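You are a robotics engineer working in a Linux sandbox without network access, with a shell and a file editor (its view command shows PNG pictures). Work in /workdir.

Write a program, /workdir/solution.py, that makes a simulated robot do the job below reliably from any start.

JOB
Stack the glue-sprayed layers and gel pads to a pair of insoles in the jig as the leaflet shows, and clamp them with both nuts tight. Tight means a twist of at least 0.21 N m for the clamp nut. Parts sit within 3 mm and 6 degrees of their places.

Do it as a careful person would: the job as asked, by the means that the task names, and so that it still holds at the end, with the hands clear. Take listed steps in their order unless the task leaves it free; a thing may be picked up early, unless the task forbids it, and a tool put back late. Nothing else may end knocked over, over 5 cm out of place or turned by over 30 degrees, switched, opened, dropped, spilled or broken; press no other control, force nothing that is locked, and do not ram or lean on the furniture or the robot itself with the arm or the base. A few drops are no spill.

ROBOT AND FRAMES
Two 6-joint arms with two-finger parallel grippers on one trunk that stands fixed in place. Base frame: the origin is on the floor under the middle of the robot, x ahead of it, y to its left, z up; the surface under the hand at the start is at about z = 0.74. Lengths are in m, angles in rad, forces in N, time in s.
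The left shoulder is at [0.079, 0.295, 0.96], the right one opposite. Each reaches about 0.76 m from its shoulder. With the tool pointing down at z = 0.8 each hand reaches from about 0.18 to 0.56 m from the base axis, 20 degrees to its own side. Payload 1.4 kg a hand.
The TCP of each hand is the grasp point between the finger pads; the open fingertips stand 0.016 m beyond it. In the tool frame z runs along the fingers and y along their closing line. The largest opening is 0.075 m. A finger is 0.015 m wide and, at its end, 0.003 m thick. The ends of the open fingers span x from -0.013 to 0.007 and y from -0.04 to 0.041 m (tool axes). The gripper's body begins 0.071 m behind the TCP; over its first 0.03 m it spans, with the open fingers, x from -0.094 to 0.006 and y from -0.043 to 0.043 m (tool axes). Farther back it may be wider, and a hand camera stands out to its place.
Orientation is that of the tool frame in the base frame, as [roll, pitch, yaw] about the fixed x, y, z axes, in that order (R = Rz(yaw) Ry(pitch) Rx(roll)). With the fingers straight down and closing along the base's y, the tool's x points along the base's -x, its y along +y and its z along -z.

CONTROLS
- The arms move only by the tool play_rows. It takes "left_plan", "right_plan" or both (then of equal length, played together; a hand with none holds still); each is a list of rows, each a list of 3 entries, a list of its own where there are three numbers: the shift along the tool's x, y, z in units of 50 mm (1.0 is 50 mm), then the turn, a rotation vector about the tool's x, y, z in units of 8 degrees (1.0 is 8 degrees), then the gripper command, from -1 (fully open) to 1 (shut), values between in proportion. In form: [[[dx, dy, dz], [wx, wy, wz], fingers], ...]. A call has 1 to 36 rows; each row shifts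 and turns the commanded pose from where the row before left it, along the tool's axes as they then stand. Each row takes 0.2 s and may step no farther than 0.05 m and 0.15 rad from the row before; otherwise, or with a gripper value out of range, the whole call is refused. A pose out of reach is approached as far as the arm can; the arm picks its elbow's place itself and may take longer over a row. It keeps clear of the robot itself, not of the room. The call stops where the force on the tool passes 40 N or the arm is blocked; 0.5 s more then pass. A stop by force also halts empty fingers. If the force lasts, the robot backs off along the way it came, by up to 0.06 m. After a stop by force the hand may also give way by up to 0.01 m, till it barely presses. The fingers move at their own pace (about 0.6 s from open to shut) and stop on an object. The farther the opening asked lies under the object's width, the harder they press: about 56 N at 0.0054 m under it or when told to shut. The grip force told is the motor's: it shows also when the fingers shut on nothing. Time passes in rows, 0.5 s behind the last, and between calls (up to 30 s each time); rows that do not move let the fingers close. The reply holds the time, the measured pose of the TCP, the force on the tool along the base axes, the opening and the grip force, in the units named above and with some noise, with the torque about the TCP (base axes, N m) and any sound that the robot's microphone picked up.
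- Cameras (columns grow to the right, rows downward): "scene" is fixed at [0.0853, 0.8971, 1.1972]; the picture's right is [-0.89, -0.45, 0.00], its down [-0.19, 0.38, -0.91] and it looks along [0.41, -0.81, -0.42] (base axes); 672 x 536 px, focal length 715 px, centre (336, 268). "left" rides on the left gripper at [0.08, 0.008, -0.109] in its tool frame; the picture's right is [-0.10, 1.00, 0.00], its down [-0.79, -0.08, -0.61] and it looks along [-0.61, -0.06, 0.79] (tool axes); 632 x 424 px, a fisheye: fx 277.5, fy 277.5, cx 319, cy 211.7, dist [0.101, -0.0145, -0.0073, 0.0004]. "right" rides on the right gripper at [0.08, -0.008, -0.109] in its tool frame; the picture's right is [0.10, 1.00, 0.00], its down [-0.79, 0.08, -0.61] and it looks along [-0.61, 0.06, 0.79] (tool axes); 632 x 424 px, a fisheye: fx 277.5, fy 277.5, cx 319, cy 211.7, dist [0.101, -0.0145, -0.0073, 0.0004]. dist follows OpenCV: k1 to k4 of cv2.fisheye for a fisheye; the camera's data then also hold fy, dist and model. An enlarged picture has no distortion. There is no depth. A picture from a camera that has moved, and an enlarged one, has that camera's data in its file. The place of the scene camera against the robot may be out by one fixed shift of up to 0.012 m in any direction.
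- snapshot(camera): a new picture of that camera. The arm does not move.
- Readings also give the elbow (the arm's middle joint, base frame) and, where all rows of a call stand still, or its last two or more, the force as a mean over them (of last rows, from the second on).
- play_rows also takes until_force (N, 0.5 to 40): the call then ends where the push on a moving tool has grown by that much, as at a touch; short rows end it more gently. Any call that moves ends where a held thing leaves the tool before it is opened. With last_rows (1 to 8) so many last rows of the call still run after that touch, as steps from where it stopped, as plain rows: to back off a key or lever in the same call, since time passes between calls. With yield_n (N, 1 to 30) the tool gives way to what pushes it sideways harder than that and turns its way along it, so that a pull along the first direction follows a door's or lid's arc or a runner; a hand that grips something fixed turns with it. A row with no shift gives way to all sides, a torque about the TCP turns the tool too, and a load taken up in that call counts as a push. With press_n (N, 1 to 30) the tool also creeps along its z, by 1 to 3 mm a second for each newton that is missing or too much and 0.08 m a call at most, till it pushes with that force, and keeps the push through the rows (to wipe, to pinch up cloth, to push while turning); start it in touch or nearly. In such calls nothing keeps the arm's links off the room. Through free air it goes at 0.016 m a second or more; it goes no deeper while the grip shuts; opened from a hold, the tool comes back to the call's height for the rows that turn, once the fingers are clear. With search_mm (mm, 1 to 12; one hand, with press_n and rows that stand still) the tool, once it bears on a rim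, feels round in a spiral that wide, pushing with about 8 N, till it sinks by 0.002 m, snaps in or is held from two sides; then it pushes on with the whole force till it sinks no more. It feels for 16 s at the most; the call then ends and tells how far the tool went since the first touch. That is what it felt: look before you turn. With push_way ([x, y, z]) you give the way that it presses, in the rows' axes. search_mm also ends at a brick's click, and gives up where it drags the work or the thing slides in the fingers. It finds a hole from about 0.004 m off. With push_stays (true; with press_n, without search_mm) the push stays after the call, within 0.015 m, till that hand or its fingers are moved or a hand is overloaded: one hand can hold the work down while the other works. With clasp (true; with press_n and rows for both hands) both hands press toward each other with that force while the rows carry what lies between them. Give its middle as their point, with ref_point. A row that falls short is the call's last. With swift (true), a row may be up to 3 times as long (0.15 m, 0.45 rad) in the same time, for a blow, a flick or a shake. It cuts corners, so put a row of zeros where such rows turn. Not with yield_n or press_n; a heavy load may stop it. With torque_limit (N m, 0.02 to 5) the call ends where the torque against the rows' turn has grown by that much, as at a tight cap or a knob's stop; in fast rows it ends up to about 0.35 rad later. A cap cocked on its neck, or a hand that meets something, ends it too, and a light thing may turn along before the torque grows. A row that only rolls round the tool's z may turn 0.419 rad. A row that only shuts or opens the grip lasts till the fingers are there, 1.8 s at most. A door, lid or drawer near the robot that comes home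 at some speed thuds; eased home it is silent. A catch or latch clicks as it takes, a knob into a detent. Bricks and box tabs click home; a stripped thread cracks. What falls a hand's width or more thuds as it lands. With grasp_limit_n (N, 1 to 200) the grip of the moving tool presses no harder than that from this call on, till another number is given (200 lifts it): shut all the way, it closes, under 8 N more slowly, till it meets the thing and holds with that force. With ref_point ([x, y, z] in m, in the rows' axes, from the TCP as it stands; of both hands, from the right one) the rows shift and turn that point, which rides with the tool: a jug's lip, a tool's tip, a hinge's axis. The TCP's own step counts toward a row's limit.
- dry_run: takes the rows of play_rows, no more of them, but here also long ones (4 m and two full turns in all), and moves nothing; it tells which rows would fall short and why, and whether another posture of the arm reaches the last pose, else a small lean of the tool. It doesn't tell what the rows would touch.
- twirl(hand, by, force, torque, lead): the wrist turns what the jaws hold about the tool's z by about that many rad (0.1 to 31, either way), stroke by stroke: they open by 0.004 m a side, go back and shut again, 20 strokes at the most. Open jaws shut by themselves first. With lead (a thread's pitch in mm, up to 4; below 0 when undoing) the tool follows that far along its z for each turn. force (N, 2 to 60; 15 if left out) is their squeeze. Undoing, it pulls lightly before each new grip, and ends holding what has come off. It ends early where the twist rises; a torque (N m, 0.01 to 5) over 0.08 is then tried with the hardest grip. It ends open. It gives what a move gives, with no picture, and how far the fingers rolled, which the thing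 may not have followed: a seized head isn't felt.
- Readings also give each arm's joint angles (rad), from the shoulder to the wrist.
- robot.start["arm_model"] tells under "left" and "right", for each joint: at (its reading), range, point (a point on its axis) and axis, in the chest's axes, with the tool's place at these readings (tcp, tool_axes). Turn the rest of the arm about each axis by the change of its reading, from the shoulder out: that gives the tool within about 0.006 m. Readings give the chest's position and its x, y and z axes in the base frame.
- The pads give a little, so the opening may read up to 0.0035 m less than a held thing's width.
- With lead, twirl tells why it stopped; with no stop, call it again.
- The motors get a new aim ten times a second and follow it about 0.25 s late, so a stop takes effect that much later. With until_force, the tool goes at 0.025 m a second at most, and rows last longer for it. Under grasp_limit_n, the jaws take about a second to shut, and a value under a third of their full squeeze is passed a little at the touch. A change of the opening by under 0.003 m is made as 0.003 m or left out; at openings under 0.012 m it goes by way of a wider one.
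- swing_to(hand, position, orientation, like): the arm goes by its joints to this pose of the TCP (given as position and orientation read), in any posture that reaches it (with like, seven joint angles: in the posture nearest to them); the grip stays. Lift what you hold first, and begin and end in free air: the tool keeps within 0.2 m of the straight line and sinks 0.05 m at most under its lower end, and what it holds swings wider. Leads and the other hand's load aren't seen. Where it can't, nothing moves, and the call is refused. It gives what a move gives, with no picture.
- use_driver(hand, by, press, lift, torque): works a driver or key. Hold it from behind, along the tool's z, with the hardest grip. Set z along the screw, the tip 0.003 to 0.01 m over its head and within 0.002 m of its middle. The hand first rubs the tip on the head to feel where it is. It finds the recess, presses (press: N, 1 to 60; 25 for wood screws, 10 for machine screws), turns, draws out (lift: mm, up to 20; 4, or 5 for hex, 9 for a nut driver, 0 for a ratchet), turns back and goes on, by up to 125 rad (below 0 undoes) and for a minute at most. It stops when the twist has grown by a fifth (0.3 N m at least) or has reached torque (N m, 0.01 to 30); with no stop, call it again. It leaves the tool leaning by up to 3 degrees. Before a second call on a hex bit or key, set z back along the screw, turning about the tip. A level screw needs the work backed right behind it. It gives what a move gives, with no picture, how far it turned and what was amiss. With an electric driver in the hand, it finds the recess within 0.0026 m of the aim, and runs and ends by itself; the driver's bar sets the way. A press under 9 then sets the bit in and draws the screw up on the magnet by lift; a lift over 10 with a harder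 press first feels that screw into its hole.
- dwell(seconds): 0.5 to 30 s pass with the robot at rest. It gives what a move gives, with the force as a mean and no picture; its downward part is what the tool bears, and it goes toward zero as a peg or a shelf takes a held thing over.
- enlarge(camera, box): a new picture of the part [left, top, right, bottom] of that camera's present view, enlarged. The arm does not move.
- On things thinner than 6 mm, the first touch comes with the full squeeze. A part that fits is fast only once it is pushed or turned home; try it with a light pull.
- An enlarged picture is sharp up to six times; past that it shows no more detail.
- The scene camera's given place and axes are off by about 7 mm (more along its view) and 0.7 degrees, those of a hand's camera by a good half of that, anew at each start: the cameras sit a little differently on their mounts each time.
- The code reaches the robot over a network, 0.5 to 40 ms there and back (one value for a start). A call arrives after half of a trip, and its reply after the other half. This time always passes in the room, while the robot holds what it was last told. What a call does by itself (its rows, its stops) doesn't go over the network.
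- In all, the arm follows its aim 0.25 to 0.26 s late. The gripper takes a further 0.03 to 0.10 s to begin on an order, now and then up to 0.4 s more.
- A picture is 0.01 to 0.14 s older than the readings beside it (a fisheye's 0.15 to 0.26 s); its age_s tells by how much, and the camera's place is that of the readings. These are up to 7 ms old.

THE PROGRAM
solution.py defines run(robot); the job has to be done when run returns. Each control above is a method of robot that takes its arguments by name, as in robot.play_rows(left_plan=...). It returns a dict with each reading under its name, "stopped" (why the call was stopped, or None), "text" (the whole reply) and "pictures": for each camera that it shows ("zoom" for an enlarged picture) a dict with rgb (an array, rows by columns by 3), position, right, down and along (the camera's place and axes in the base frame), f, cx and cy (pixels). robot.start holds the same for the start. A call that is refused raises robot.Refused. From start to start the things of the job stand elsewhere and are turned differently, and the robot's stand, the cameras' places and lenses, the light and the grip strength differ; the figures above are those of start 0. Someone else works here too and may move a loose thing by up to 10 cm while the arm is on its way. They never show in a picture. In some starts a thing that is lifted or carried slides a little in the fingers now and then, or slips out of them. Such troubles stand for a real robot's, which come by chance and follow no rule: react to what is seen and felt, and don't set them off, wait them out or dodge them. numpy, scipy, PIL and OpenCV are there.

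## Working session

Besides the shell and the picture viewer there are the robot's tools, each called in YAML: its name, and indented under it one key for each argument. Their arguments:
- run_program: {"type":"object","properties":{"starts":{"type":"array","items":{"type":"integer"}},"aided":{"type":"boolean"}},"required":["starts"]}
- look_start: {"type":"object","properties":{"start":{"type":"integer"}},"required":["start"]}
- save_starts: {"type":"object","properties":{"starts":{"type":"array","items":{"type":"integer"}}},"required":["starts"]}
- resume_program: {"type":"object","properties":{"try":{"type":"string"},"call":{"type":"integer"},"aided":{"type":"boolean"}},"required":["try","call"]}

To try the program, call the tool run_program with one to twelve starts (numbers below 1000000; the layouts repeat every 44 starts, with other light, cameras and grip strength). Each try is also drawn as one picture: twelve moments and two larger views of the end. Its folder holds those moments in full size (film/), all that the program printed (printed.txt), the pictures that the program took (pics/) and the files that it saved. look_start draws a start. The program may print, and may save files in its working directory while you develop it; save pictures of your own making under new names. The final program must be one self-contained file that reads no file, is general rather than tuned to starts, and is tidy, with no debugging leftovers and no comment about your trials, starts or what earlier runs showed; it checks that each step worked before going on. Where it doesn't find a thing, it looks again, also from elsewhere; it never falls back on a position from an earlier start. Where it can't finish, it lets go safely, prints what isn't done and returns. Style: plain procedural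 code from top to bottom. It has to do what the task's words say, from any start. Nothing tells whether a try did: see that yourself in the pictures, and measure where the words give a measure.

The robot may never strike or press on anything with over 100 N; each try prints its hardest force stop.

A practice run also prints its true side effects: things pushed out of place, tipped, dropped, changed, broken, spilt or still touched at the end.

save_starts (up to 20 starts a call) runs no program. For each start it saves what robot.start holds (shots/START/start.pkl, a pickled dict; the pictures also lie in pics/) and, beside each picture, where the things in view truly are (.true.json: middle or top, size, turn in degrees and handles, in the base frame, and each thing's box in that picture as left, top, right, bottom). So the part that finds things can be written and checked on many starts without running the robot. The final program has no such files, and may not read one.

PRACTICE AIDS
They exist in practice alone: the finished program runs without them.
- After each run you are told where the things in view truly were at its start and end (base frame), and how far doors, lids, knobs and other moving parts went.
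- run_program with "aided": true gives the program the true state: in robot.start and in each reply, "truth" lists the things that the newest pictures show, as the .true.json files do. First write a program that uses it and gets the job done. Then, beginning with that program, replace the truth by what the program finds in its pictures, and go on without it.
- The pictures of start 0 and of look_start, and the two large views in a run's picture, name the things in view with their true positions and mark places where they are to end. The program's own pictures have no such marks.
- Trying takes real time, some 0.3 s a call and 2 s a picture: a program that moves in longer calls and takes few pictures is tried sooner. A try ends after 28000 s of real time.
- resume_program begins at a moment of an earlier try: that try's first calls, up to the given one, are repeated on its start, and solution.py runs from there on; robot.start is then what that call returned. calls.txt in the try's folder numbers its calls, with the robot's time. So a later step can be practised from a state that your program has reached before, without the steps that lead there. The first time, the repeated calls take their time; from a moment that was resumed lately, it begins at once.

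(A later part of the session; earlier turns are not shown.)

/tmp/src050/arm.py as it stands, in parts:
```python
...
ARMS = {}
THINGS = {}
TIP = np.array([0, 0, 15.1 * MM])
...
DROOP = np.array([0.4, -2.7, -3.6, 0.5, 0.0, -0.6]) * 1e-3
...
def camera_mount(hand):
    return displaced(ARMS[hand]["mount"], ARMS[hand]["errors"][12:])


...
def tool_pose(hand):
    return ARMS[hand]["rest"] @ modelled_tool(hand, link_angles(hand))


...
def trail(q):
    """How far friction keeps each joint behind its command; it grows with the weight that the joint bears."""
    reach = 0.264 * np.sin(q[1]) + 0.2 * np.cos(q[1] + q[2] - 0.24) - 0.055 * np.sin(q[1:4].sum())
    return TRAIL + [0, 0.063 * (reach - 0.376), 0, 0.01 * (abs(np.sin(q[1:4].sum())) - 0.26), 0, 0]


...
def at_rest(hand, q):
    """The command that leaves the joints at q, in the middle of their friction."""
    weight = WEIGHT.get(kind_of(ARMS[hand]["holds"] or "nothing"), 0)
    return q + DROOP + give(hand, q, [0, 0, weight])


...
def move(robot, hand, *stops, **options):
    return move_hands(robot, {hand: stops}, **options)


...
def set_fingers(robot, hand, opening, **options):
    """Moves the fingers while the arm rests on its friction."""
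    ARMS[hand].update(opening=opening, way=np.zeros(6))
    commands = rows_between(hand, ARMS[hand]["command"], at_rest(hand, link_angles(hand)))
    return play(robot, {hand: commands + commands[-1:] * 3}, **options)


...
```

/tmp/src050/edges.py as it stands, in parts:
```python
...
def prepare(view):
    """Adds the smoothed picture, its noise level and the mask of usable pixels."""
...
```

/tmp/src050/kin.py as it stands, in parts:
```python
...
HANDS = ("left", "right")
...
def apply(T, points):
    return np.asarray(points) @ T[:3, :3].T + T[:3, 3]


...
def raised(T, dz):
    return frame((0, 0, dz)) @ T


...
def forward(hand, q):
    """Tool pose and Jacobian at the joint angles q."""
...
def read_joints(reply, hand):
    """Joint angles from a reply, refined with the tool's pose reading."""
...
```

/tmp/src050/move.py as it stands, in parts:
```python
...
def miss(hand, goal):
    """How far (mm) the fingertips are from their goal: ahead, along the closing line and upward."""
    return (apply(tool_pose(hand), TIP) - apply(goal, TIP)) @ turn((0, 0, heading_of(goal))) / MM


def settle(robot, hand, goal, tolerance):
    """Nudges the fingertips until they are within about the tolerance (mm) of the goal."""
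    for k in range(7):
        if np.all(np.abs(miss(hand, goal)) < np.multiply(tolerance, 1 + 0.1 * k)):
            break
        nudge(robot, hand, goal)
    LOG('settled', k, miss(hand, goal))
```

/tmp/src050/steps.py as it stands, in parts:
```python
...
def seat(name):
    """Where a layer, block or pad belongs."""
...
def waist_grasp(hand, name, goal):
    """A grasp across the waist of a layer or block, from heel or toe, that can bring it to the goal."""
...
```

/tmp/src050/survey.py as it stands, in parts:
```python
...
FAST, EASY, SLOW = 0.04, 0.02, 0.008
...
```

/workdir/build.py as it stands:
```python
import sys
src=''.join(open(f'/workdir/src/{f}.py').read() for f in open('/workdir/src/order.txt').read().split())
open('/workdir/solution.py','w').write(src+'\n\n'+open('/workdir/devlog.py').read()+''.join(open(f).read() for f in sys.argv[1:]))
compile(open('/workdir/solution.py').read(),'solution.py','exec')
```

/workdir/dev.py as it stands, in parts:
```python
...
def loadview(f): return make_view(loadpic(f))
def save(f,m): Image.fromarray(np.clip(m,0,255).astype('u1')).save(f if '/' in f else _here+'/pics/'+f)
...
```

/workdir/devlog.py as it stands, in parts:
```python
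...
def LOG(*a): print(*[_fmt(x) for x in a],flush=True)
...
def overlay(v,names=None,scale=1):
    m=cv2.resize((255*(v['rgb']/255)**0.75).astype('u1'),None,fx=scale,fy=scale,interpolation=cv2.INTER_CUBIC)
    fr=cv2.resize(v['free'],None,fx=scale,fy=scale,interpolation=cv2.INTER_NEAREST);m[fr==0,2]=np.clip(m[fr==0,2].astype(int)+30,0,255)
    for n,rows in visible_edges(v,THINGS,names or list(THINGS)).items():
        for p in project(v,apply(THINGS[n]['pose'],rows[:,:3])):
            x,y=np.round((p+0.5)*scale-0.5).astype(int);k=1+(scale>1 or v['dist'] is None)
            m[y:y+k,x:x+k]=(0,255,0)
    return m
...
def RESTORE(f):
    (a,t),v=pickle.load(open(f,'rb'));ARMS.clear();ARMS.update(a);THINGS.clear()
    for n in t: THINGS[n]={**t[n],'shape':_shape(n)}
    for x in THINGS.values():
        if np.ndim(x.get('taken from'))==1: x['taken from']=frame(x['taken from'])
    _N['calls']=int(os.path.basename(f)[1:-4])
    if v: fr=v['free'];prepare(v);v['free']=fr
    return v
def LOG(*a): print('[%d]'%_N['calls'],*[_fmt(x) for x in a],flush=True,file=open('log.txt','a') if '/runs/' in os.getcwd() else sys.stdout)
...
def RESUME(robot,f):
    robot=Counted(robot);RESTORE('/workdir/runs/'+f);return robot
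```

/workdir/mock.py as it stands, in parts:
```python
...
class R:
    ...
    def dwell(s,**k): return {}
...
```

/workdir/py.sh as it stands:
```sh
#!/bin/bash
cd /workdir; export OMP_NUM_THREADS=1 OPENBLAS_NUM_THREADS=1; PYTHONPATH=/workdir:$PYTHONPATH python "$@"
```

View /workdir/pics/a.png

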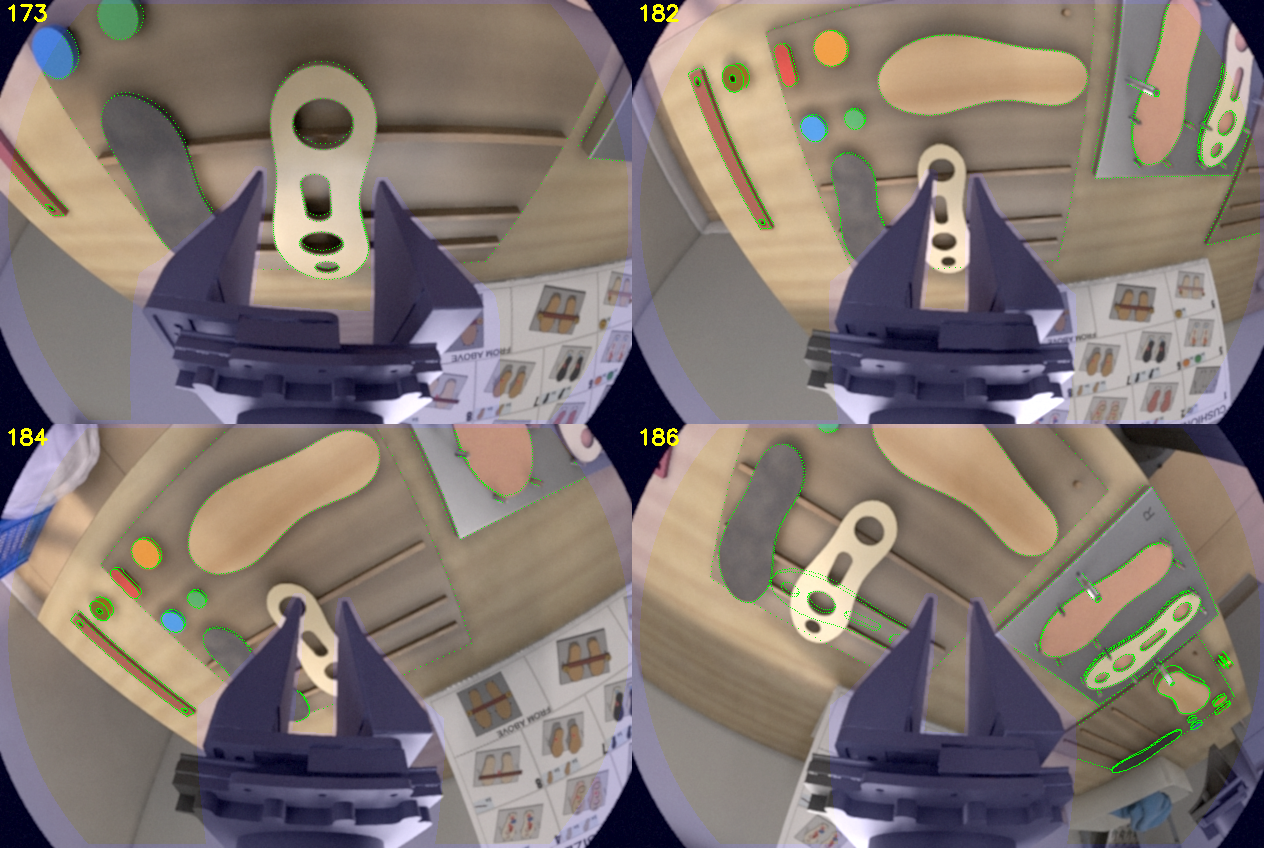

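```bash
cd /workdir; cat > solution.py <<'E'
def run(robot):
    print(robot.start["text"][-900:])
    for _ in range(3):
        r=robot.dwell(seconds=0.5);print(r["right_gripper_width"],r["right_grip_force"])
    robot.enlarge(camera="right",box=[200,80,440,320])
E
awk -F'[][]' '$2>=140 && $2<=185' runs/050_start54/log.txt | grep -v TRUE | cut -c1-200; grep -E "heel" runs/050_start60/log.txt | grep -vE "look|TRUE" | cut -c1-200; grep -E "JIG AT|grasp left|pulled" runs/050_start64/log.txt runs/049_start20/log.txt | cut -c1-200
```

```text
[140] SAID (stopped in row 3 (left hand): the force on the tool passed its limit at 45 N (the readings are from after the stop); the commanded pose is now the measured one)
[140] MISHAP stopped in row 3 (left hand): the force on the tool passed its limit at 45 N (the readings are from after the stop); the commanded pose is now the measured one
[141] grasp left foam 10.00 0.00
[145] look left [0.1 0.2 0.3 -1.2 -2.5 1.2] Ltray:61/0.95 Lboard:174/0.75 Lcover:260/0.94 Lblock:82/1.00 Rboard:185/0.95 jig:279/0.90 Lfoam:436/0.76 ODD 
[145] BEFORE left foam 436/0.76
[148] SAID (stopped in row 3 (left hand): the force on the tool passed its limit at 47 N (the readings are from after the stop); the commanded pose is now the measured one)
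[148] MISHAP stopped in row 3 (left hand): the force on the tool passed its limit at 47 N (the readings are from after the stop); the commanded pose is now the measured one
[149] grasp left foam 10.00 0.00
[153] look left [0.1 0.0 0.2 -1.7 -3.2 0.1] Ltray:60/0.93 Lboard:177/0.78 Lcover:260/0.93 Lblock:84/1.00 Rboard:187/0.94 jig:272/0.92 Lfoam:437/0.80 ODD 
[153] BEFORE left foam 437/0.80
[156] SAID (stopped in row 3 (left hand): the force on the tool passed its limit at 45 N (the readings are from after the stop); the commanded pose is now the measured one)
[156] MISHAP stopped in row 3 (left hand): the force on the tool passed its limit at 45 N (the readings are from after the stop); the commanded pose is now the measured one
[157] grasp left foam 10.00 0.00
[161] look left [0.1 0.3 0.4 -1.5 -3.4 0.9] Ltray:60/0.95 Lboard:178/0.79 Lcover:260/0.94 Lblock:84/1.00 Rboard:187/0.95 jig:271/0.94 Lfoam:437/0.78 ODD 
[161] BEFORE left foam 437/0.78
[164] SAID (stopped in row 3 (left hand): the force on the tool passed its limit at 45 N (the readings are from after the stop); the commanded pose is now the measured one)
[164] MISHAP stopped in row 3 (left hand): the force on the tool passed its limit at 45 N (the readings are from after the stop); the commanded pose is now the measured one
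[165] grasp left foam 10.00 0.00
[169] look left [0.1 0.3 0.3 -1.2 -3.2 1.1] Ltray:60/0.93 Lboard:176/0.76 Lcover:260/0.94 Lblock:83/1.00 Rboard:187/0.96 jig:274/0.92 Lfoam:437/0.78 ODD 
[169] BEFORE left foam 437/0.78
[172] SAID (stopped in row 3 (left hand): the force on the tool passed its limit at 48 N (the readings are from after the stop); the commanded pose is now the measured one)
[172] MISHAP stopped in row 3 (left hand): the force on the tool passed its limit at 48 N (the readings are from after the stop); the commanded pose is now the measured one
[173] grasp left foam 10.00 0.00
[177] look left [0.2 0.2 0.4 -1.0 -3.0 1.1] Ltray:60/0.93 Lboard:177/0.77 Lcover:260/0.94 Lblock:84/1.00 Rboard:188/0.95 jig:269/0.93 Lfoam:437/0.78 ODD 
[177] BEFORE left foam 437/0.78
[180] SAID (stopped in row 3 (left hand): the force on the tool passed its limit at 45 N (the readings are from after the stop); the commanded pose is now the measured one)
[180] MISHAP stopped in row 3 (left hand): the force on the tool passed its limit at 45 N (the readings are from after the stop); the commanded pose is now the measured one
[181] grasp left foam 10.00 0.00
[185] look left [0.0 0.0 0.3 -1.5 -2.5 1.3] Ltray:60/0.93 Lboard:176/0.78 Lcover:260/0.94 Lblock:86/1.00 Rboard:188/0.94 jig:276/0.92 Lfoam:437/0.79 ODD 
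[185] BEFORE left foam 437/0.79
[5] tray left Ltray:81/0.98 Lboard:217/1.00 Lfoam:473/1.00 Lcover:140/0.89 Lblock:257/0.95 Lheel:85/1.00 Larch:101/0.98 Lball:96/1.00 Ltoe:61/0.89
[7] tray right Rtray:104/0.98 Rboard:205/1.00 Rfoam:490/1.00 Rcover:141/0.85 Rblock:257/0.85 Rheel:86/1.00 Rarch:101/1.00 Rball:96/1.00 Rtoe:61/0.95
[268] grasp left heel 0.00 0.00
[270] BEFORE left heel 83/0.96
[277] GRIP left heel 27.10
[282] LOAD left heel 143/0.99 [1.5 -0.1 0.6 1.8 0.2 0.0] 27.10
[289] PAD left heel 0.93 0.33 [1.2 0.7 2.8 4.9 -10.6 0.1]
[298] PAD left heel 0.97 0.00 [-0.0 -1.7 2.5 -1.6 0.3 0.0]
[298] === checkpoint left heel clock 594.70 real 780 cpu 42
[300] grasp right heel 0.00 0.00
[302] BEFORE right heel 84/0.99
[304] GRIP right heel 28.50
[309] LOAD right heel 142/0.40 [12.1 -0.2 -4.3 -6.7 -15.7 0.0] 0.00
[309] MISHAP the right heel doesn't sit right in the fingers
[315] PAD right heel 0.97 0.00 [2.8 -2.7 3.8 -0.5 -0.8 -0.0]
[315] === checkpoint right heel clock 632.50 real 815 cpu 44
runs/050_start64/log.txt:[117] JIG AT [348 -88.7] -178.15 684/0.88
runs/050_start64/log.txt:[117] === checkpoint pulled clock 258.30 real 341 cpu 45
runs/050_start64/log.txt:[119] grasp left board 0.00 0.00
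runs/050_start64/log.txt:[128] grasp left board 28.00 -6.00
runs/050_start64/log.txt:[180] grasp left foam 0.00 0.00
runs/050_start64/log.txt:[190] grasp left foam 28.00 -6.00
runs/050_start64/log.txt:[238] grasp left arch 2.00 0.00
runs/050_start64/log.txt:[308] grasp left heel 10.00 0.00
runs/049_start20/log.txt:[105] JIG AT [346 -84.6] -177.66 688/0.89
runs/049_start20/log.txt:[105] === checkpoint pulled clock 232.30 real 371 cpu 46
runs/049_start20/log.txt:[107] grasp left board 0.00 0.00
runs/049_start20/log.txt:[116] grasp left board 32.00 -6.00
runs/049_start20/log.txt:[132] grasp left board 32.00 0.00
runs/049_start20/log.txt:[223] grasp left foam 0.00 0.00
runs/049_start20/log.txt:[232] grasp left foam 32.00 -6.00
runs/049_start20/log.txt:[281] grasp left arch 6.00 0.00
runs/049_start20/log.txt:[329] grasp left heel 14.00 0.00
runs/049_start20/log.txt:[367] grasp left toe 0.00 0.00
runs/049_start20/log.txt:[441] grasp left ball 0.00 0.00
runs/049_start20/log.txt:[503] grasp left cover 0.00 0.00
runs/049_start20/log.txt:[512] grasp left cover 34.00 -12.00
runs/049_start20/log.txt:[566] grasp left block 34.00 0.00
runs/049_start20/log.txt:[937] JIG AT [447 -85.1] -177.81 381/0.61
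```

resume_program:
  try: "050_start50"
  call: 177

```text
start 50: the program ran to its end; ended at 365 s after 4 calls; force stops 0; side effects: none; picture: runs/051_start50/film.png
truly, at the start (base frame, m): lay-up jig middle [0.595, -0.09, 0.772], turned -90.0 degrees; left-foot fibre board middle [0.628, 0.117, 0.758], turned -87.0 degrees; left-foot cut-out foam layer middle [0.624, 0.217, 0.759], turned -87.0 degrees; left-foot top cover middle [0.619, 0.317, 0.758], turned -87.0 degrees; left-foot press block middle [0.464, 0.154, 0.756], turned 3.0 degrees; heel gel pad middle [0.49, 0.33, 0.758], turned -87.0 degrees; arch gel pad middle [0.421, 0.337, 0.758], turned -87.0 degrees; ball gel pad middle [0.419, 0.286, 0.758], turned -87.0 degrees; toe gel pad middle [0.489, 0.283, 0.758], turned -87.0 degrees; right-foot fibre board middle [0.621, -0.291, 0.758], turned -90.0 degrees; right-foot cut-out foam layer middle [0.621, -0.391, 0.759], turned -90.0 degrees; right-foot top cover middle [0.621, -0.491, 0.758], turned -90.0 degrees; right-foot press block middle [0.459, -0.336, 0.756], turned 180.0 degrees; heel gel pad middle [0.493, -0.51, 0.758], turned -90.0 degrees; arch gel pad middle [0.425, -0.52, 0.758], turned -90.0 degrees; ball gel pad middle [0.42, -0.47, 0.758], turned -90.0 degrees
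truly, at the end (base frame, m): lay-up jig middle [0.468, -0.087, 0.772], turned -91.0 degrees; left-foot fibre board middle [0.47, -0.035, 0.755], turned -91.0 degrees; left-foot cut-out foam layer middle [0.469, -0.035, 0.759], turned -91.0 degrees; left-foot top cover middle [0.619, 0.317, 0.758], turned -87.0 degrees; left-foot press block middle [0.464, 0.154, 0.756], turned 3.0 degrees; heel gel pad middle [0.49, 0.33, 0.758], turned -87.0 degrees; arch gel pad middle [0.421, 0.337, 0.758], turned -87.0 degrees; ball gel pad middle [0.419, 0.286, 0.758], turned -87.0 degrees; toe gel pad middle [0.489, 0.283, 0.758], turned -87.0 degrees; right-foot fibre board middle [0.469, -0.141, 0.755], turned -90.0 degrees; right-foot cut-out foam layer middle [0.621, -0.391, 0.759], turned -90.0 degrees; right-foot top cover middle [0.621, -0.491, 0.758], turned -90.0 degrees; right-foot press block middle [0.459, -0.336, 0.756], turned 180.0 degrees; heel gel pad middle [0.493, -0.51, 0.758], turned -90.0 degrees; arch gel pad middle [0.425, -0.52, 0.758], turned -90.0 degrees; ball gel pad middle [0.42, -0.47, 0.758], turned -90.0 degrees
clock: 362.1
left_position: [0.4761, 0.207, 0.8759]
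left_orientation: [-3.122, 0.248, 3.134]
left_force: [4.9, -1.2, 0.6]
left_mean force: [5.35, -1.93, 0.05]
left_moment: [0.04, 0.02, 0.04]
left_gripper_width: 0.0559
left_grip_force: 0.0
left_joint angles: [0.211, 0.581, 0.0, 1.475, 0.838, 1.6, 0.197]
left_elbow: [0.221, 0.265, 1.1811]
right_position: [0.5874, -0.3895, 0.7815]
right_orientation: [-3.131, 0.283, 3.023]
right_force: [-8.8, 2.8, 0.3]
right_mean force: [-6.56, 1.21, -0.3]
right_moment: [-0.04, -0.04, -0.01]
right_gripper_width: 0.0416
right_grip_force: 0.1
right_joint angles: [-0.166, 1.152, 0.0, 0.829, 0.876, 1.567, -0.045]
right_elbow: [0.318, -0.3431, 1.0669]
right joints allow a turn about the tool's z of: [2.094, -1.92]
chest position: [-0.0, -0.0001, 0.9599]
chest axes: [[1.0, 0.0, 0.0], [0.0, 1.0, 0.0], [0.0, 0.0, 1.0]]
0.0267 0.1
0.0116 0.2
0.0 0.1
```

```bash
cd /workdir; ls runs/051_start50/pics; cat > /tmp/a.py <<'E'
from dev import *
v=RESTORE('runs/050_start50/st/v173.pkl')
h='right'
print('err',ARMS[h]['errors']*1000)
r={'right_position':[0.5874, -0.3895, 0.7815],'right_orientation':[-3.131, 0.283, 3.023],'right_joint angles':[-0.166, 1.152, 0.0, 0.829, 0.876, 1.567, -0.045]}
q=read_joints(r,h);ARMS[h]['joints']=q;ARMS[h]['command']=at_rest(h,q)
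print(apply(tool_pose(h),TIP), THINGS['right foam']['pose'][:3,3])
f=[x for x in sorted(glob.glob('runs/051_start50/pics/*.png'))][-1];print(f)
z=loadview(f);z.update(hand=h,pose=tool_pose(h)@camera_mount(h));prepare(z)
save('a.png',overlay(z,['right foam','right tray'],1))
E
./py.sh /tmp/a.py
```

```text
218_zoom.json
218_zoom.png
err [ -0.033  10.966  -8.784  28.413  -1.865 -43.442  10.416 -11.32   -3.668  -0.598  -6.316  20.98   -2.075   0.002  -0.391   3.39   -3.928   4.439]
[ 0.598 -0.388  0.763] [ 0.629 -0.39   0.757]
runs/051_start50/pics/218_zoom.png
```

View /workdir/pics/a.png

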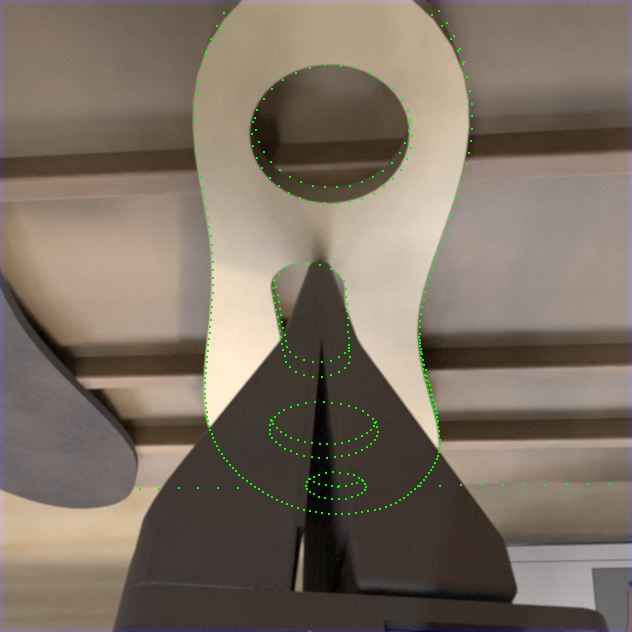

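```bash
cd /workdir; for r in runs/049_* runs/050_*; do echo -n "$r: "; awk '/checkpoint pulled/{printf "| "} /settled/{k=$3} /GRIP/{printf "%s ",k} /checkpoint right toe/{exit}' $r/log.txt; echo; done; grep -h SAID runs/050_start{45,50,63}/log.txt | cut -c1-200;  grep -E "haul" runs/050_start50/log.txt | tail -4; sed -n 95,125p runs/050_start50/calls.txt | tr '\n' ';'
```

```text
runs/049_start12: 2 0 0 0 | 0 0 0 0 1 1 1 5 3 1 
runs/049_start13: 0 0 0 0 1 1 1 3 3 2 
runs/049_start20: 3 1 1 1 | 0 0 0 0 0 1 0 0 1 0 1 1 1 2 0 1 3 
runs/049_start46: 0 1 0 | 2 2 2 0 1 1 6 2 1 0 
runs/049_start47: 0 0 0 | 1 4 0 1 0 0 4 2 0 2 
runs/049_start49: 0 2 0 0 3 | 0 5 4 2 1 3 6 1 2 4 1 
runs/049_start52: 0 1 0 | 2 0 0 0 1 0 4 0 2 1 
runs/049_start54: 0 0 0 | 2 0 0 0 0 2 0 3 0 1 
runs/049_start55: 0 1 6 | 1 4 1 0 0 0 3 2 0 0 4 
runs/049_start56: 2 0 1 2 | 0 6 0 0 1 5 2 3 1 3 
runs/049_start62: 6 6 0 0 0 | 2 0 0 1 5 0 4 5 4 0 2 3 
runs/049_start71: 0 0 0 | 0 0 1 1 1 2 3 5 1 0 4 
runs/050_start44: 1 1 3 0 | 2 0 0 0 1 3 1 2 3 4 
runs/050_start45: 2 2 0 | 5 2 0 0 0 2 1 2 4 2 2 
runs/050_start50: 1 0 0 3 | 1 0 1 2 
runs/050_start52: 0 0 0 | 6 0 1 2 4 0 1 2 1 4 
runs/050_start54: 0 0 2 | 0 2 0 
runs/050_start55: 0 2 2 | 0 0 2 2 1 1 4 1 1 1 
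runs/050_start57: 0 0 0 2 0 1 3 1 1 1 
runs/050_start60: 1 1 1 2 | 1 1 1 0 0 1 0 3 5 0 5 1 
runs/050_start61: 0 0 1 0 | 3 0 1 0 0 0 0 6 1 4 1 3 
runs/050_start63: 6 1 0 2 | 1 2 6 3 1 
runs/050_start64: 3 0 4 1 | 0 0 0 0 1 0 0 0 2 0 1 4 
runs/050_start66: 0 0 0 0 | 0 1 5 4 0 2 1 1 2 0 
[756] SAID (stopped in row 6 (left hand): the torque grew by the amount asked; the commanded pose is now the measured one)
[778] SAID (stopped in row 5 (right hand): the torque grew by the amount asked; the commanded pose is now the measured one)
[821] SAID (stopped in row 3 (left hand): the arm was blocked; the commanded pose is now the measured one)
[104] haul left [-0.2 1.1 0.8] [-6.7 1.0 -0.1] [9.7 -3.0 -0.3] -0.06 0.12 7.40
[104] haul right [0.1 -0.7 0.0] [-6.8 -0.8 -0.1] [10.2 1.2 -0.2] 0.16 0.39 7.30
[105] haul left [-0.2 0.9 0.6] [-6.8 1.1 -0.0] [8.8 -6.4 -0.3] 0.06 0.08 7.40
[105] haul right [-0.0 -0.7 -0.1] [-6.7 -0.9 -0.0] [10.1 1.4 -0.3] 0.11 0.39 7.30
95 206.8 s play_rows;96 208.7 s play_rows;97 210.6 s play_rows;98 212.6 s play_rows;99 214.6 s play_rows;100 216.5 s play_rows;101 218.4 s play_rows;102 220.3 s play_rows;103 222.3 s play_rows;104 224.0 s play_rows;105 225.1 s play_rows;106 229.0 s play_rows;107 230.3 s play_rows;108 231.7 s play_rows;109 233.8 s play_rows;110 235.9 s play_rows;111 239.4 s play_rows;112 242.3 s play_rows;113 242.8 s snapshot;114 248.3 s play_rows;115 248.7 s snapshot;116 250.5 s play_rows;117 251.6 s play_rows;118 252.9 s play_rows;119 255.4 s play_rows;120 260.2 s play_rows;121 260.6 s snapshot;122 261.8 s play_rows;123 262.9 s play_rows;124 264.0 s play_rows;125 265.1 s play_rows;
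```

```bash
cd /workdir; cat > exp/g1.py <<'E'
def run(robot):
    st=robot.start
    robot=RESUME(robot,'050_start50/st/v173.pkl')
    h,name='right','right foam'
    arm,thing=ARMS[h],THINGS[name]
    grasp,twist=waist_grasp(h,name,seat(name))
    goal=thing['pose']@twist@grasp
    global play
    _play=play
    def play(robot,c,**o):
        r=_play(robot,c,**o)
        LOG('  play',len(c[h]),'miss',miss(h,goal),'pos',np.array(r['right_position'])*1000,'lag',(arm['command']-arm['joints'])*1000,'F',np.array(r['right_force']),arm['width']*1000)
        return r
    LOG('start',arm['width']*1000,np.array(st['right_position'])*1000)
    for k in range(8):
        move(robot,h,(goal,SLOW))
        settle(robot,h,goal,(4,2.5,1.5))
        set_fingers(robot,h,0,grasp_limit_n=10)
        set_fingers(robot,h,0.0603)
        move(robot,h,(raised(goal,0.016),EASY))
E
python build.py exp/g1.py
```

```text
(no output)
```

resume_program:
  try: "050_start50"
  call: 173

```text
start 50: the program ran to its end; ended at 423 s after 48 calls; force stops 0; side effects: none; picture: runs/052_start50/film.png
truly, at the start (base frame, m): lay-up jig middle [0.595, -0.09, 0.772], turned -90.0 degrees; left-foot fibre board middle [0.628, 0.117, 0.758], turned -87.0 degrees; left-foot cut-out foam layer middle [0.624, 0.217, 0.759], turned -87.0 degrees; left-foot top cover middle [0.619, 0.317, 0.758], turned -87.0 degrees; left-foot press block middle [0.464, 0.154, 0.756], turned 3.0 degrees; heel gel pad middle [0.49, 0.33, 0.758], turned -87.0 degrees; arch gel pad middle [0.421, 0.337, 0.758], turned -87.0 degrees; ball gel pad middle [0.419, 0.286, 0.758], turned -87.0 degrees; toe gel pad middle [0.489, 0.283, 0.758], turned -87.0 degrees; right-foot fibre board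 middle [0.621, -0.291, 0.758], turned -90.0 degrees; right-foot cut-out foam layer middle [0.621, -0.391, 0.759], turned -90.0 degrees; right-foot top cover middle [0.621, -0.491, 0.758], turned -90.0 degrees; right-foot press block middle [0.459, -0.336, 0.756], turned 180.0 degrees; heel gel pad middle [0.493, -0.51, 0.758], turned -90.0 degrees; arch gel pad middle [0.425, -0.52, 0.758], turned -90.0 degrees; ball gel pad middle [0.42, -0.47, 0.758], turned -90.0 degrees
truly, at the end (base frame, m): lay-up jig middle [0.468, -0.087, 0.772], turned -91.0 degrees; left-foot fibre board middle [0.47, -0.035, 0.755], turned -91.0 degrees; left-foot cut-out foam layer middle [0.469, -0.035, 0.759], turned -91.0 degrees; left-foot top cover middle [0.619, 0.317, 0.758], turned -87.0 degrees; left-foot press block middle [0.464, 0.154, 0.756], turned 3.0 degrees; heel gel pad middle [0.49, 0.33, 0.758], turned -87.0 degrees; arch gel pad middle [0.421, 0.337, 0.758], turned -87.0 degrees; ball gel pad middle [0.419, 0.286, 0.758], turned -87.0 degrees; toe gel pad middle [0.489, 0.283, 0.758], turned -87.0 degrees; right-foot fibre board middle [0.469, -0.141, 0.755], turned -90.0 degrees; right-foot cut-out foam layer middle [0.625, -0.392, 0.759], turned -91.0 degrees; right-foot top cover middle [0.621, -0.491, 0.758], turned -90.0 degrees; right-foot press block middle [0.459, -0.336, 0.756], turned 180.0 degrees; heel gel pad middle [0.493, -0.51, 0.758], turned -90.0 degrees; arch gel pad middle [0.425, -0.52, 0.758], turned -90.0 degrees; ball gel pad middle [0.42, -0.47, 0.758], turned -90.0 degrees
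```

```bash
cd /workdir; cat runs/052_start50/log.txt | cut -c1-170
```

```text
[173] grasp right foam 14.00 0.00
[173] start 60.60 [584 -387 787]
[174]   play 6 miss [3.6 0.4 2.5] pos [588 -390 778] lag [-5.2 -37.6 29.8 -16.7 10.2 7.1] F [7.4 0.1 -1.3] 60.60
[175]   play 3 miss [-0.7 -0.1 -2.1] pos [585 -390 774] lag [-4.5 -44.7 36.6 -23.9 8.7 -11.3] F [10.0 -1.0 -1.4] 60.60
[176]   play 3 miss [-0.6 -0.2 -1.9] pos [585 -391 774] lag [-3.7 -51.7 43.6 -31.2 -11.0 -9.7] F [9.2 -1.6 -1.4] 60.60
[177]   play 3 miss [1.9 -0.6 1.1] pos [587 -392 777] lag [-3.6 -47.9 39.5 -25.3 -9.0 6.5] F [11.0 -1.4 -0.1] 60.60
[177] settled 3 [1.9 -0.6 1.1]
[178]   play 4 miss [4.3 0.0 6.1] pos [589 -390 781] lag [-0.5 0.3 9.6 -4.3 0.7 0.0] F [-7.8 1.7 0.1] 47.30
[179]   play 4 miss [5.7 -0.4 9.9] pos [590 -390 785] lag [0.7 -2.1 10.3 -6.8 -0.7 -0.5] F [-8.0 1.9 0.0] 60.30
[180]   play 5 miss [1.5 0.6 19.8] pos [587 -388 796] lag [-0.2 -40.2 19.4 -12.5 10.6 -7.6] F [-2.3 -0.1 -2.1] 60.30
[181]   play 7 miss [-1.7 -0.7 -6.9] pos [583 -391 768] lag [-3.5 7.5 18.6 -14.6 -0.8 6.1] F [4.1 -0.4 3.4] 60.20
[182]   play 3 miss [-0.6 -0.8 -3.5] pos [584 -391 773] lag [-2.3 -56.7 31.2 -23.7 -1.5 -10.4] F [5.0 -0.3 -2.5] 60.30
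[183]   play 3 miss [5.2 -0.7 6.9] pos [590 -389 783] lag [7.6 -45.6 34.0 -18.6 -2.0 5.7] F [7.7 -2.0 -0.5] 60.30
[184]   play 3 miss [-3.0 2.0 -0.6] pos [582 -385 774] lag [4.9 6.3 31.3 -10.1 -2.1 -5.9] F [-5.5 -0.1 1.0] 60.30
[184] settled 3 [-3.0 2.0 -0.6]
[185]   play 4 miss [2.0 1.8 7.2] pos [587 -387 782] lag [0.4 -1.4 24.2 -9.9 -0.2 -1.9] F [-8.6 1.9 0.1] 41.30
[186]   play 4 miss [7.2 1.7 17.3] pos [592 -388 792] lag [0.1 -0.8 31.3 -16.2 0.7 -0.4] F [-8.1 1.5 -0.3] 60.30
[187]   play 5 miss [1.6 -0.2 14.1] pos [586 -391 790] lag [-4.5 -43.6 25.3 -14.5 0.5 7.7] F [3.5 -0.9 -1.2] 60.30
[188]   play 6 miss [0.4 0.6 -6.9] pos [585 -388 768] lag [-0.1 5.0 23.2 -10.2 9.8 -7.8] F [4.9 -0.7 2.2] 60.30
[189]   play 3 miss [0.1 -0.9 4.3] pos [585 -389 780] lag [0.6 -36.2 19.1 -15.5 9.0 5.1] F [10.5 -0.5 -1.7] 60.30
[190]   play 3 miss [4.5 0.4 2.9] pos [589 -387 777] lag [5.0 26.9 -15.1 5.6 8.3 -8.8] F [-1.1 0.1 0.9] 60.30
[191]   play 3 miss [-4.5 0.5 -1.8] pos [580 -386 772] lag [4.4 29.6 -26.9 17.1 7.3 6.1] F [-10.9 1.3 0.3] 60.30
[191] settled 3 [-4.5 0.5 -1.8]
[192]   play 4 miss [-4.6 -1.1 -1.1] pos [580 -388 774] lag [1.8 -3.8 2.0 -2.2 0.2 0.1] F [2.1 -0.4 0.0] 47.80
[193]   play 4 miss [-4.6 1.0 0.2] pos [580 -388 775] lag [-1.8 -1.1 -1.7 0.1 -0.2 -1.3] F [-6.8 1.7 -0.9] 59.90
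[194]   play 7 miss [1.3 0.1 17.8] pos [586 -391 794] lag [-4.5 -40.0 10.9 -4.5 -11.2 -12.9] F [-2.2 0.5 -2.2] 59.90
[195]   play 7 miss [2.7 1.3 1.2] pos [587 -389 776] lag [-0.9 20.3 23.3 -13.6 -11.1 -10.7] F [0.9 -0.6 2.2] 59.90
[195] settled 0 [2.7 1.3 1.2]
[196]   play 4 miss [6.1 1.4 8.0] pos [591 -388 783] lag [0.3 -0.7 18.9 -9.7 -0.3 0.0] F [-8.4 1.9 0.0] 42.10
[197]   play 4 miss [8.1 1.4 12.7] pos [593 -389 788] lag [-0.0 -1.7 12.6 -7.4 0.8 -0.5] F [-8.6 1.3 -0.7] 60.10
[198]   play 5 miss [2.6 0.4 14.9] pos [587 -390 791] lag [-5.0 -49.7 40.9 -1.7 0.2 -0.6] F [10.0 -1.6 -2.2] 60.10
[199]   play 6 miss [4.2 0.2 4.0] pos [589 -389 780] lag [0.6 -32.7 25.4 -13.4 -1.2 -0.5] F [9.9 -1.4 -0.5] 60.10
[200]   play 3 miss [-1.9 0.6 -2.6] pos [583 -388 773] lag [0.1 -34.6 19.3 -14.7 -11.1 -0.9] F [5.6 -0.8 -1.3] 60.10
[201]   play 3 miss [0.1 -0.2 -0.8] pos [585 -389 775] lag [0.7 -35.7 -1.1 -14.9 -12.6 -1.0] F [2.2 0.4 -2.0] 60.10
[201] settled 2 [0.1 -0.2 -0.8]
[202]   play 4 miss [2.1 0.2 2.2] pos [587 -389 777] lag [-0.5 -2.4 7.6 -1.8 1.4 -0.3] F [-0.6 -0.7 0.1] 47.70
[203]   play 4 miss [4.1 0.9 6.5] pos [589 -389 781] lag [-0.5 -1.6 10.8 -5.9 0.8 0.2] F [-7.8 1.1 0.2] 60.70
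[204]   play 5 miss [0.6 0.3 13.7] pos [585 -390 790] lag [-5.2 -44.1 3.1 4.0 0.0 -1.0] F [2.2 0.7 -1.9] 60.70
[205]   play 6 miss [2.3 1.8 1.4] pos [587 -388 776] lag [-1.2 20.8 23.2 -15.3 11.1 -0.6] F [-4.4 0.4 3.0] 60.70
[205] settled 0 [2.3 1.8 1.4]
[206]   play 4 miss [0.6 -0.7 -2.8] pos [585 -388 772] lag [3.0 -13.0 1.8 -0.6 -0.8 -0.3] F [-4.9 0.4 0.4] 47.80
[207]   play 4 miss [2.7 -0.4 2.0] pos [587 -390 777] lag [0.1 -1.8 13.6 -8.4 -1.0 -0.6] F [-7.0 1.2 -0.8] 59.80
[208]   play 6 miss [-5.1 0.1 9.6] pos [580 -387 786] lag [4.6 -50.5 23.1 -10.2 -9.4 -0.4] F [3.2 -1.3 -2.5] 59.80
[209]   play 6 miss [5.3 1.4 9.1] pos [590 -388 785] lag [-1.0 -33.9 48.1 -33.1 10.5 -1.1] F [7.6 -1.3 -0.6] 59.80
[210]   play 3 miss [-2.7 0.2 -6.5] pos [582 -390 769] lag [-5.8 -34.2 23.0 -17.4 10.1 -0.7] F [9.1 -0.4 -0.9] 59.80
[211]   play 3 miss [1.8 0.3 4.1] pos [586 -390 780] lag [-6.1 -30.9 12.3 -6.6 9.7 -0.5] F [-2.1 0.2 -2.1] 59.80
[212]   play 3 miss [-0.8 0.2 -6.4] pos [584 -390 768] lag [-6.3 5.4 38.0 -27.0 8.9 -1.5] F [-2.3 1.5 1.9] 59.80
[213]   play 3 miss [1.4 -0.4 -1.0] pos [586 -391 775] lag [-5.4 -49.4 40.7 -24.9 8.5 -1.1] F [9.6 -2.0 -1.1] 59.80
[213] settled 4 [1.4 -0.4 -1.0]
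[214]   play 4 miss [5.9 -0.4 8.5] pos [590 -390 783] lag [0.1 2.4 22.6 -12.7 0.1 -1.2] F [-7.7 -0.1 0.7] 41.90
[215]   play 4 miss [9.3 -1.1 15.2] pos [593 -391 790] lag [0.9 -1.3 19.5 -9.3 -0.1 0.3] F [-6.8 1.4 0.5] 59.80
[216]   play 5 miss [-1.2 -0.4 14.1] pos [584 -387 790] lag [5.9 -43.8 26.5 -4.2 -0.3 -2.0] F [10.9 -2.1 -1.4] 59.80
[217]   play 6 miss [0.1 1.1 -3.7] pos [586 -386 771] lag [3.7 6.1 34.0 -24.0 -0.2 -0.2] F [1.4 -1.1 1.7] 59.80
[218]   play 3 miss [-0.1 0.4 1.6] pos [585 -390 778] lag [-4.9 -41.8 32.9 -28.2 -1.4 -0.9] F [10.0 -0.9 -1.4] 59.80
[218] settled 1 [-0.1 0.4 1.6]
[219]   play 4 miss [0.6 1.2 2.6] pos [585 -388 778] lag [-0.6 -0.8 -3.4 4.4 0.3 0.0] F [-5.0 -0.4 -0.3] 47.60
[220]   play 4 miss [1.7 1.3 6.2] pos [586 -388 781] lag [0.1 -2.6 10.7 -8.1 0.1 -0.2] F [-8.2 1.1 -0.5] 60.60
[221]   play 5 miss [3.1 0.2 20.8] pos [588 -391 797] lag [-5.0 -40.8 23.7 -10.8 1.8 -0.3] F [-1.3 1.0 -2.6] 60.60
```

```bash
cd /workdir; cat > /tmp/drift.py <<'E'
from dev import *
import re
for r in sorted(sum([glob.glob(f'runs/{x}*') for x in sys.argv[1:]],[])):
    log=open(r+'/log.txt').read()
    marks=[0]+[int(m.group(1)) for t in ('pulled','right foam','right ball','bar') for m in list(re.finditer(r'\[(\d+)\] === checkpoint '+t,log))[-1:]]
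    marks=sorted(set(marks))+[9999]
    D={h:[] for h in HANDS}
    for f in sorted(glob.glob(r+'/st/v*.pkl')):
        (a,t),v=pickle.load(open(f,'rb'));h=v['hand'];arm=a[h];q=arm['joints']
        if arm['holds'] or arm['adrift']: continue
        e=arm['command']-q-DROOP-arm['way']*trail(q)
        D[h].append((int(os.path.basename(f)[1:-4]),*(-forward(h,q)[1]@e*1000)))
    for h in HANDS:
        d=np.array(D[h]);out=[]
        for a,b in zip(marks,marks[1:]):
            s=d[(d[:,0]>a)&(d[:,0]<=b)]
            if len(s): out.append('%4d:%5.1f%5.1f%5.1f'%(a,*np.median(s[:,1:4],0)))
        print(r[5:],h[0],' |'.join(out))
E
./py.sh /tmp/drift.py 049 050
```

```text
049_start12 l    0: -0.1 -0.2 -0.4 | 100: -0.2  2.0 -1.3 | 165: -1.9  1.9 -1.5 | 388: -2.8  1.9 -0.6 | 485: -2.3 -2.0 -0.2
049_start12 r    0:  0.2  1.1 -0.1 | 100:  0.3  0.5 -1.1 | 165:  0.6  0.3 -0.4 | 388:  0.1 -0.1 -1.8 | 485: -0.0 -1.0 -0.3
049_start13 l    0:  0.8  0.2 -0.1 |  90:  1.2  0.2 -0.9 | 297:  2.2 -0.3 -2.6 | 400:  0.1 -2.0 -0.3
049_start13 r    0:  0.1  0.3  0.3 |  90: -1.4 -2.6 -0.9 | 297: -0.3 -0.9  0.2 | 400:  0.2  1.8 -0.0
049_start20 l    0:  0.9 -0.0  1.0 | 105:  0.8  1.1  0.0 | 280:  0.9 -0.4  1.4 | 499: -0.4  0.1  2.4 | 621:  1.4  1.0  0.2
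049_start20 r    0: -0.1  1.0  0.0 | 105:  0.1 -0.4  0.9 | 280: -0.2 -1.7  0.6 | 499: -1.7 -2.3 -2.4 | 621: -0.8  0.4 -0.2
049_start46 l    0:  1.4 -0.3  0.7 |  85: -1.2  1.4 -3.3 | 154: -1.3  1.3  0.1 | 335: -1.1 -0.2  1.6 | 432: -0.2 -2.2 -0.8
049_start46 r    0:  0.3  1.1 -0.1 |  85: -0.1 -0.4 -0.5 | 154: -0.3 -0.6 -0.0 | 335:  0.3 -0.6  1.6 | 432:  1.6 -1.8 -1.0
049_start47 l    0:  0.9  0.2  0.4 |  81: -1.4  0.9 -1.1 | 155: -1.1  0.9 -0.5 | 322: -0.1  0.0 -0.8 | 463:  0.6 -1.1  0.3
049_start47 r    0: -0.6  0.3  0.1 |  81:  1.5 -2.0  1.5 | 155:  0.4 -1.0 -0.0 | 322:  0.5 -0.2  0.7 | 463: -1.3 -0.9 -0.2
049_start49 l    0: -0.3  0.2 -0.0 | 116: -0.3  1.1 -0.2 | 192:  0.4  0.4  0.5 | 407: -0.8 -0.5 -0.8 | 519:  1.2  0.5  0.3
049_start49 r    0:  0.4  0.0 -0.6 | 116:  0.3  0.5 -1.5 | 192:  0.0 -0.5 -0.5 | 407: -0.6  0.1  0.3 | 519: -0.1  1.3 -0.1
049_start52 l    0:  1.2  0.0  0.6 |  59:  0.4 -0.6 -3.0 |  83: -1.1  1.5 -1.4 | 153: -0.3  1.3 -0.4 | 373:  0.1 -0.4 -0.8
049_start52 r    0: -0.3  0.2 -0.0 |  59: -0.7  1.6 -3.1 |  83:  1.4 -0.1  1.1 | 153: -0.4 -1.4  0.6 | 373:  1.3  0.1  0.4
049_start54 l    0:  0.4  0.0  0.1 |  81:  0.1  2.4 -1.2 | 148:  0.1  0.9 -0.7 | 352:  1.0  1.2 -1.7 | 441:  1.8 -0.1  0.6
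049_start54 r    0: -0.7  1.4 -0.3 |  81:  0.8  1.1  1.6 | 148: -0.4  0.3  0.4 | 352:  1.1  0.5  1.5
049_start55 l    0:  2.9  0.8  0.5 |  92: -0.5  0.7 -1.6 | 166:  0.4  0.3 -0.0 | 408: -0.3 -0.5 -0.4 | 498:  1.8  1.3  0.2
049_start55 r    0: -0.2  0.1 -0.5 |  92:  0.7  0.6  1.2 | 166:  0.3  0.4 -0.5 | 408:  1.9  1.0  3.4 | 498:  2.3  2.1  0.1
049_start56 l    0:  0.2 -0.2 -0.9 | 113:  0.3  1.9 -1.9 | 182:  0.5  1.3  0.9 | 399:  0.5  1.8  1.6 | 501: -0.1  0.0 -0.4
049_start56 r    0: -0.4 -0.1 -0.6 | 113: -0.2  0.1 -2.6 | 182:  0.5  0.1 -1.3 | 399:  1.1  0.9 -1.6 | 501: -0.3  3.1 -0.1
049_start62 l    0:  0.2 -0.3  0.1 | 125:  2.2  0.8 -0.8 | 195:  0.1  1.9 -0.7 | 447:  0.1  1.9 -0.8 | 549: -0.0 -0.3 -1.0
049_start62 r    0:  0.0  0.7 -0.8 | 125:  0.3  1.8 -0.3 | 195:  0.4 -0.3  0.0 | 447:  1.2  0.0 -1.0 | 549: -0.7 -1.0 -1.7
049_start71 l    0:  0.6  0.6  0.0 |  87:  1.3  1.0  3.2 | 160: -0.0  1.3  0.1 | 387:  0.9  0.7  1.2 | 479: -2.1 -2.2 -0.3
049_start71 r    0: -0.3  0.7  0.2 |  87:  0.1 -0.7 -2.0 | 160:  0.5 -0.4 -0.4 | 387:  0.8 -2.2 -1.4 | 479: -0.3  1.6  0.0
050_start44 l    0:  1.2 -0.2  0.6 | 102:  0.5  0.1 -1.3 | 171:  0.8  0.5 -1.2 | 375:  1.2 -0.3 -0.2 | 477:  0.3  1.0 -0.1
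050_start44 r    0: -0.4  0.5 -0.1 | 102: -0.5 -1.6  0.3 | 171: -0.1 -1.0  1.2 | 375: -0.4 -1.3  0.7 | 477: -0.3 -0.0 -0.2
050_start45 l    0: -0.1  0.0 -0.6 |  89: -0.6  2.7 -1.6 | 177: -1.0  1.4 -1.1 | 427: -1.3  1.2 -1.1 | 525:  2.1  2.4 -0.0
050_start45 r    0: -1.1  0.5  0.3 |  89:  0.8 -0.8  0.4 | 177:  0.5 -1.1  0.3 | 427:  0.0 -1.9 -1.1 | 525: -0.8  2.0 -0.7
050_start50 l    0:  0.9 -0.4 -0.1 |  82: -0.7  0.8 -3.8 | 113: -0.1  1.0 -0.3
050_start50 r    0:  1.4  0.4  0.6 |  82:  0.5  0.4 -7.1 | 113:  2.1  1.4  0.7
050_start52 l    0:  0.3  0.4  0.7 |  82:  0.1  0.7  1.0 | 157:  0.5  0.8  1.1 | 393:  1.1 -0.5  1.8 | 482:  0.9  1.3 -0.3
050_start52 r    0: -0.1  0.5 -0.2 |  82:  0.9 -1.7 -0.5 | 157: -0.6 -1.3  0.0 | 393: -1.2 -2.8 -0.1 | 482:  0.1 -0.2 -0.3
050_start54 l    0:  0.8  0.4  0.5 |  59:  1.2 -0.5  0.3 |  83:  2.0 -1.2 28.4
050_start54 r    0: -0.8  0.4 -0.6 |  59: -0.5  1.4 -5.3 |  83:  0.7  0.9  1.1
050_start55 l    0:  2.1 -0.1  0.8 |  88:  0.0  0.2 -2.0 | 159:  0.5  0.4 -0.2 | 366: -0.5 -0.5 -0.9 | 458:  1.2  1.1 -0.4
050_start55 r    0: -0.3 -0.1 -0.4 |  88:  1.1  1.1  0.6 | 159:  0.3 -0.8 -0.6 | 366:  1.8  1.3  3.1 | 458:  1.7  1.1 -0.5
050_start57 l    0:  0.1 -0.1 -0.1 |  94: -1.3  1.3 -0.7 | 287: -0.8  0.4 -1.2 | 407: -0.6 -1.9  0.1
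050_start57 r    0: -0.0  0.5 -0.2 |  94:  0.7 -0.6  0.5 | 287:  0.9  0.1 -0.1 | 407:  0.7 -1.6 -0.9
050_start60 l    0:  1.3 -0.2  0.1 | 106: -0.1  0.5 -0.5 | 203:  0.5 -0.7  0.1 | 452: -0.4 -1.1 -2.3 | 579:  1.7 -0.1  0.6
050_start60 r    0: -0.6  1.8 -0.1 | 106:  0.5 -2.2 -0.2 | 203: -0.3 -0.3 -0.1 | 452: -0.6 -0.5 -0.1 | 579: -1.0 -2.6 -1.7
050_start61 l    0:  0.2  1.0 -0.3 | 100:  0.8  0.7 -0.5 | 207: -0.3  2.1 -0.6 | 422: -2.6  1.7 -2.1 | 517: -1.0 -0.3 -1.1
050_start61 r    0: -0.4  1.1 -0.7 | 100:  0.2  1.5 -0.7 | 207:  0.4 -0.4  0.0 | 422:  0.1 -0.5 -1.9 | 517: -0.9  1.7 -0.6
050_start63 l    0:  0.3  0.5 -0.2 |  78: -0.4  0.2 -3.5 | 108: -0.2  0.2 -1.9
050_start63 r    0:  1.1 -0.0 -0.5 |  78:  1.5  0.2 -2.2 | 108:  2.4 -0.1 -0.3
050_start64 l    0:  0.3  0.7 -0.2 |  84: -0.1 -0.6 -1.7 | 117:  1.0  2.0  0.8 | 237:  1.1  0.6  1.0
050_start64 r    0: -0.1  1.3  0.8 |  84: -0.3  1.4 -0.0 | 117: -1.4 -1.4 -0.9 | 237: -0.3 -2.0  0.6
050_start66 l    0: -0.0  1.0 -0.3 |  99: -0.2  0.5 -0.8 | 172: -0.2  1.1 -0.6 | 362: -0.0 -0.5 -0.9 | 453:  0.6  2.0 -0.5
050_start66 r    0: -0.8  0.8  0.0 |  99: -1.1 -1.1 -1.1 | 172: -1.3 -1.7 -0.6 | 362: -3.4 -2.1 -1.3 | 453: -0.5  1.8 -0.1
```

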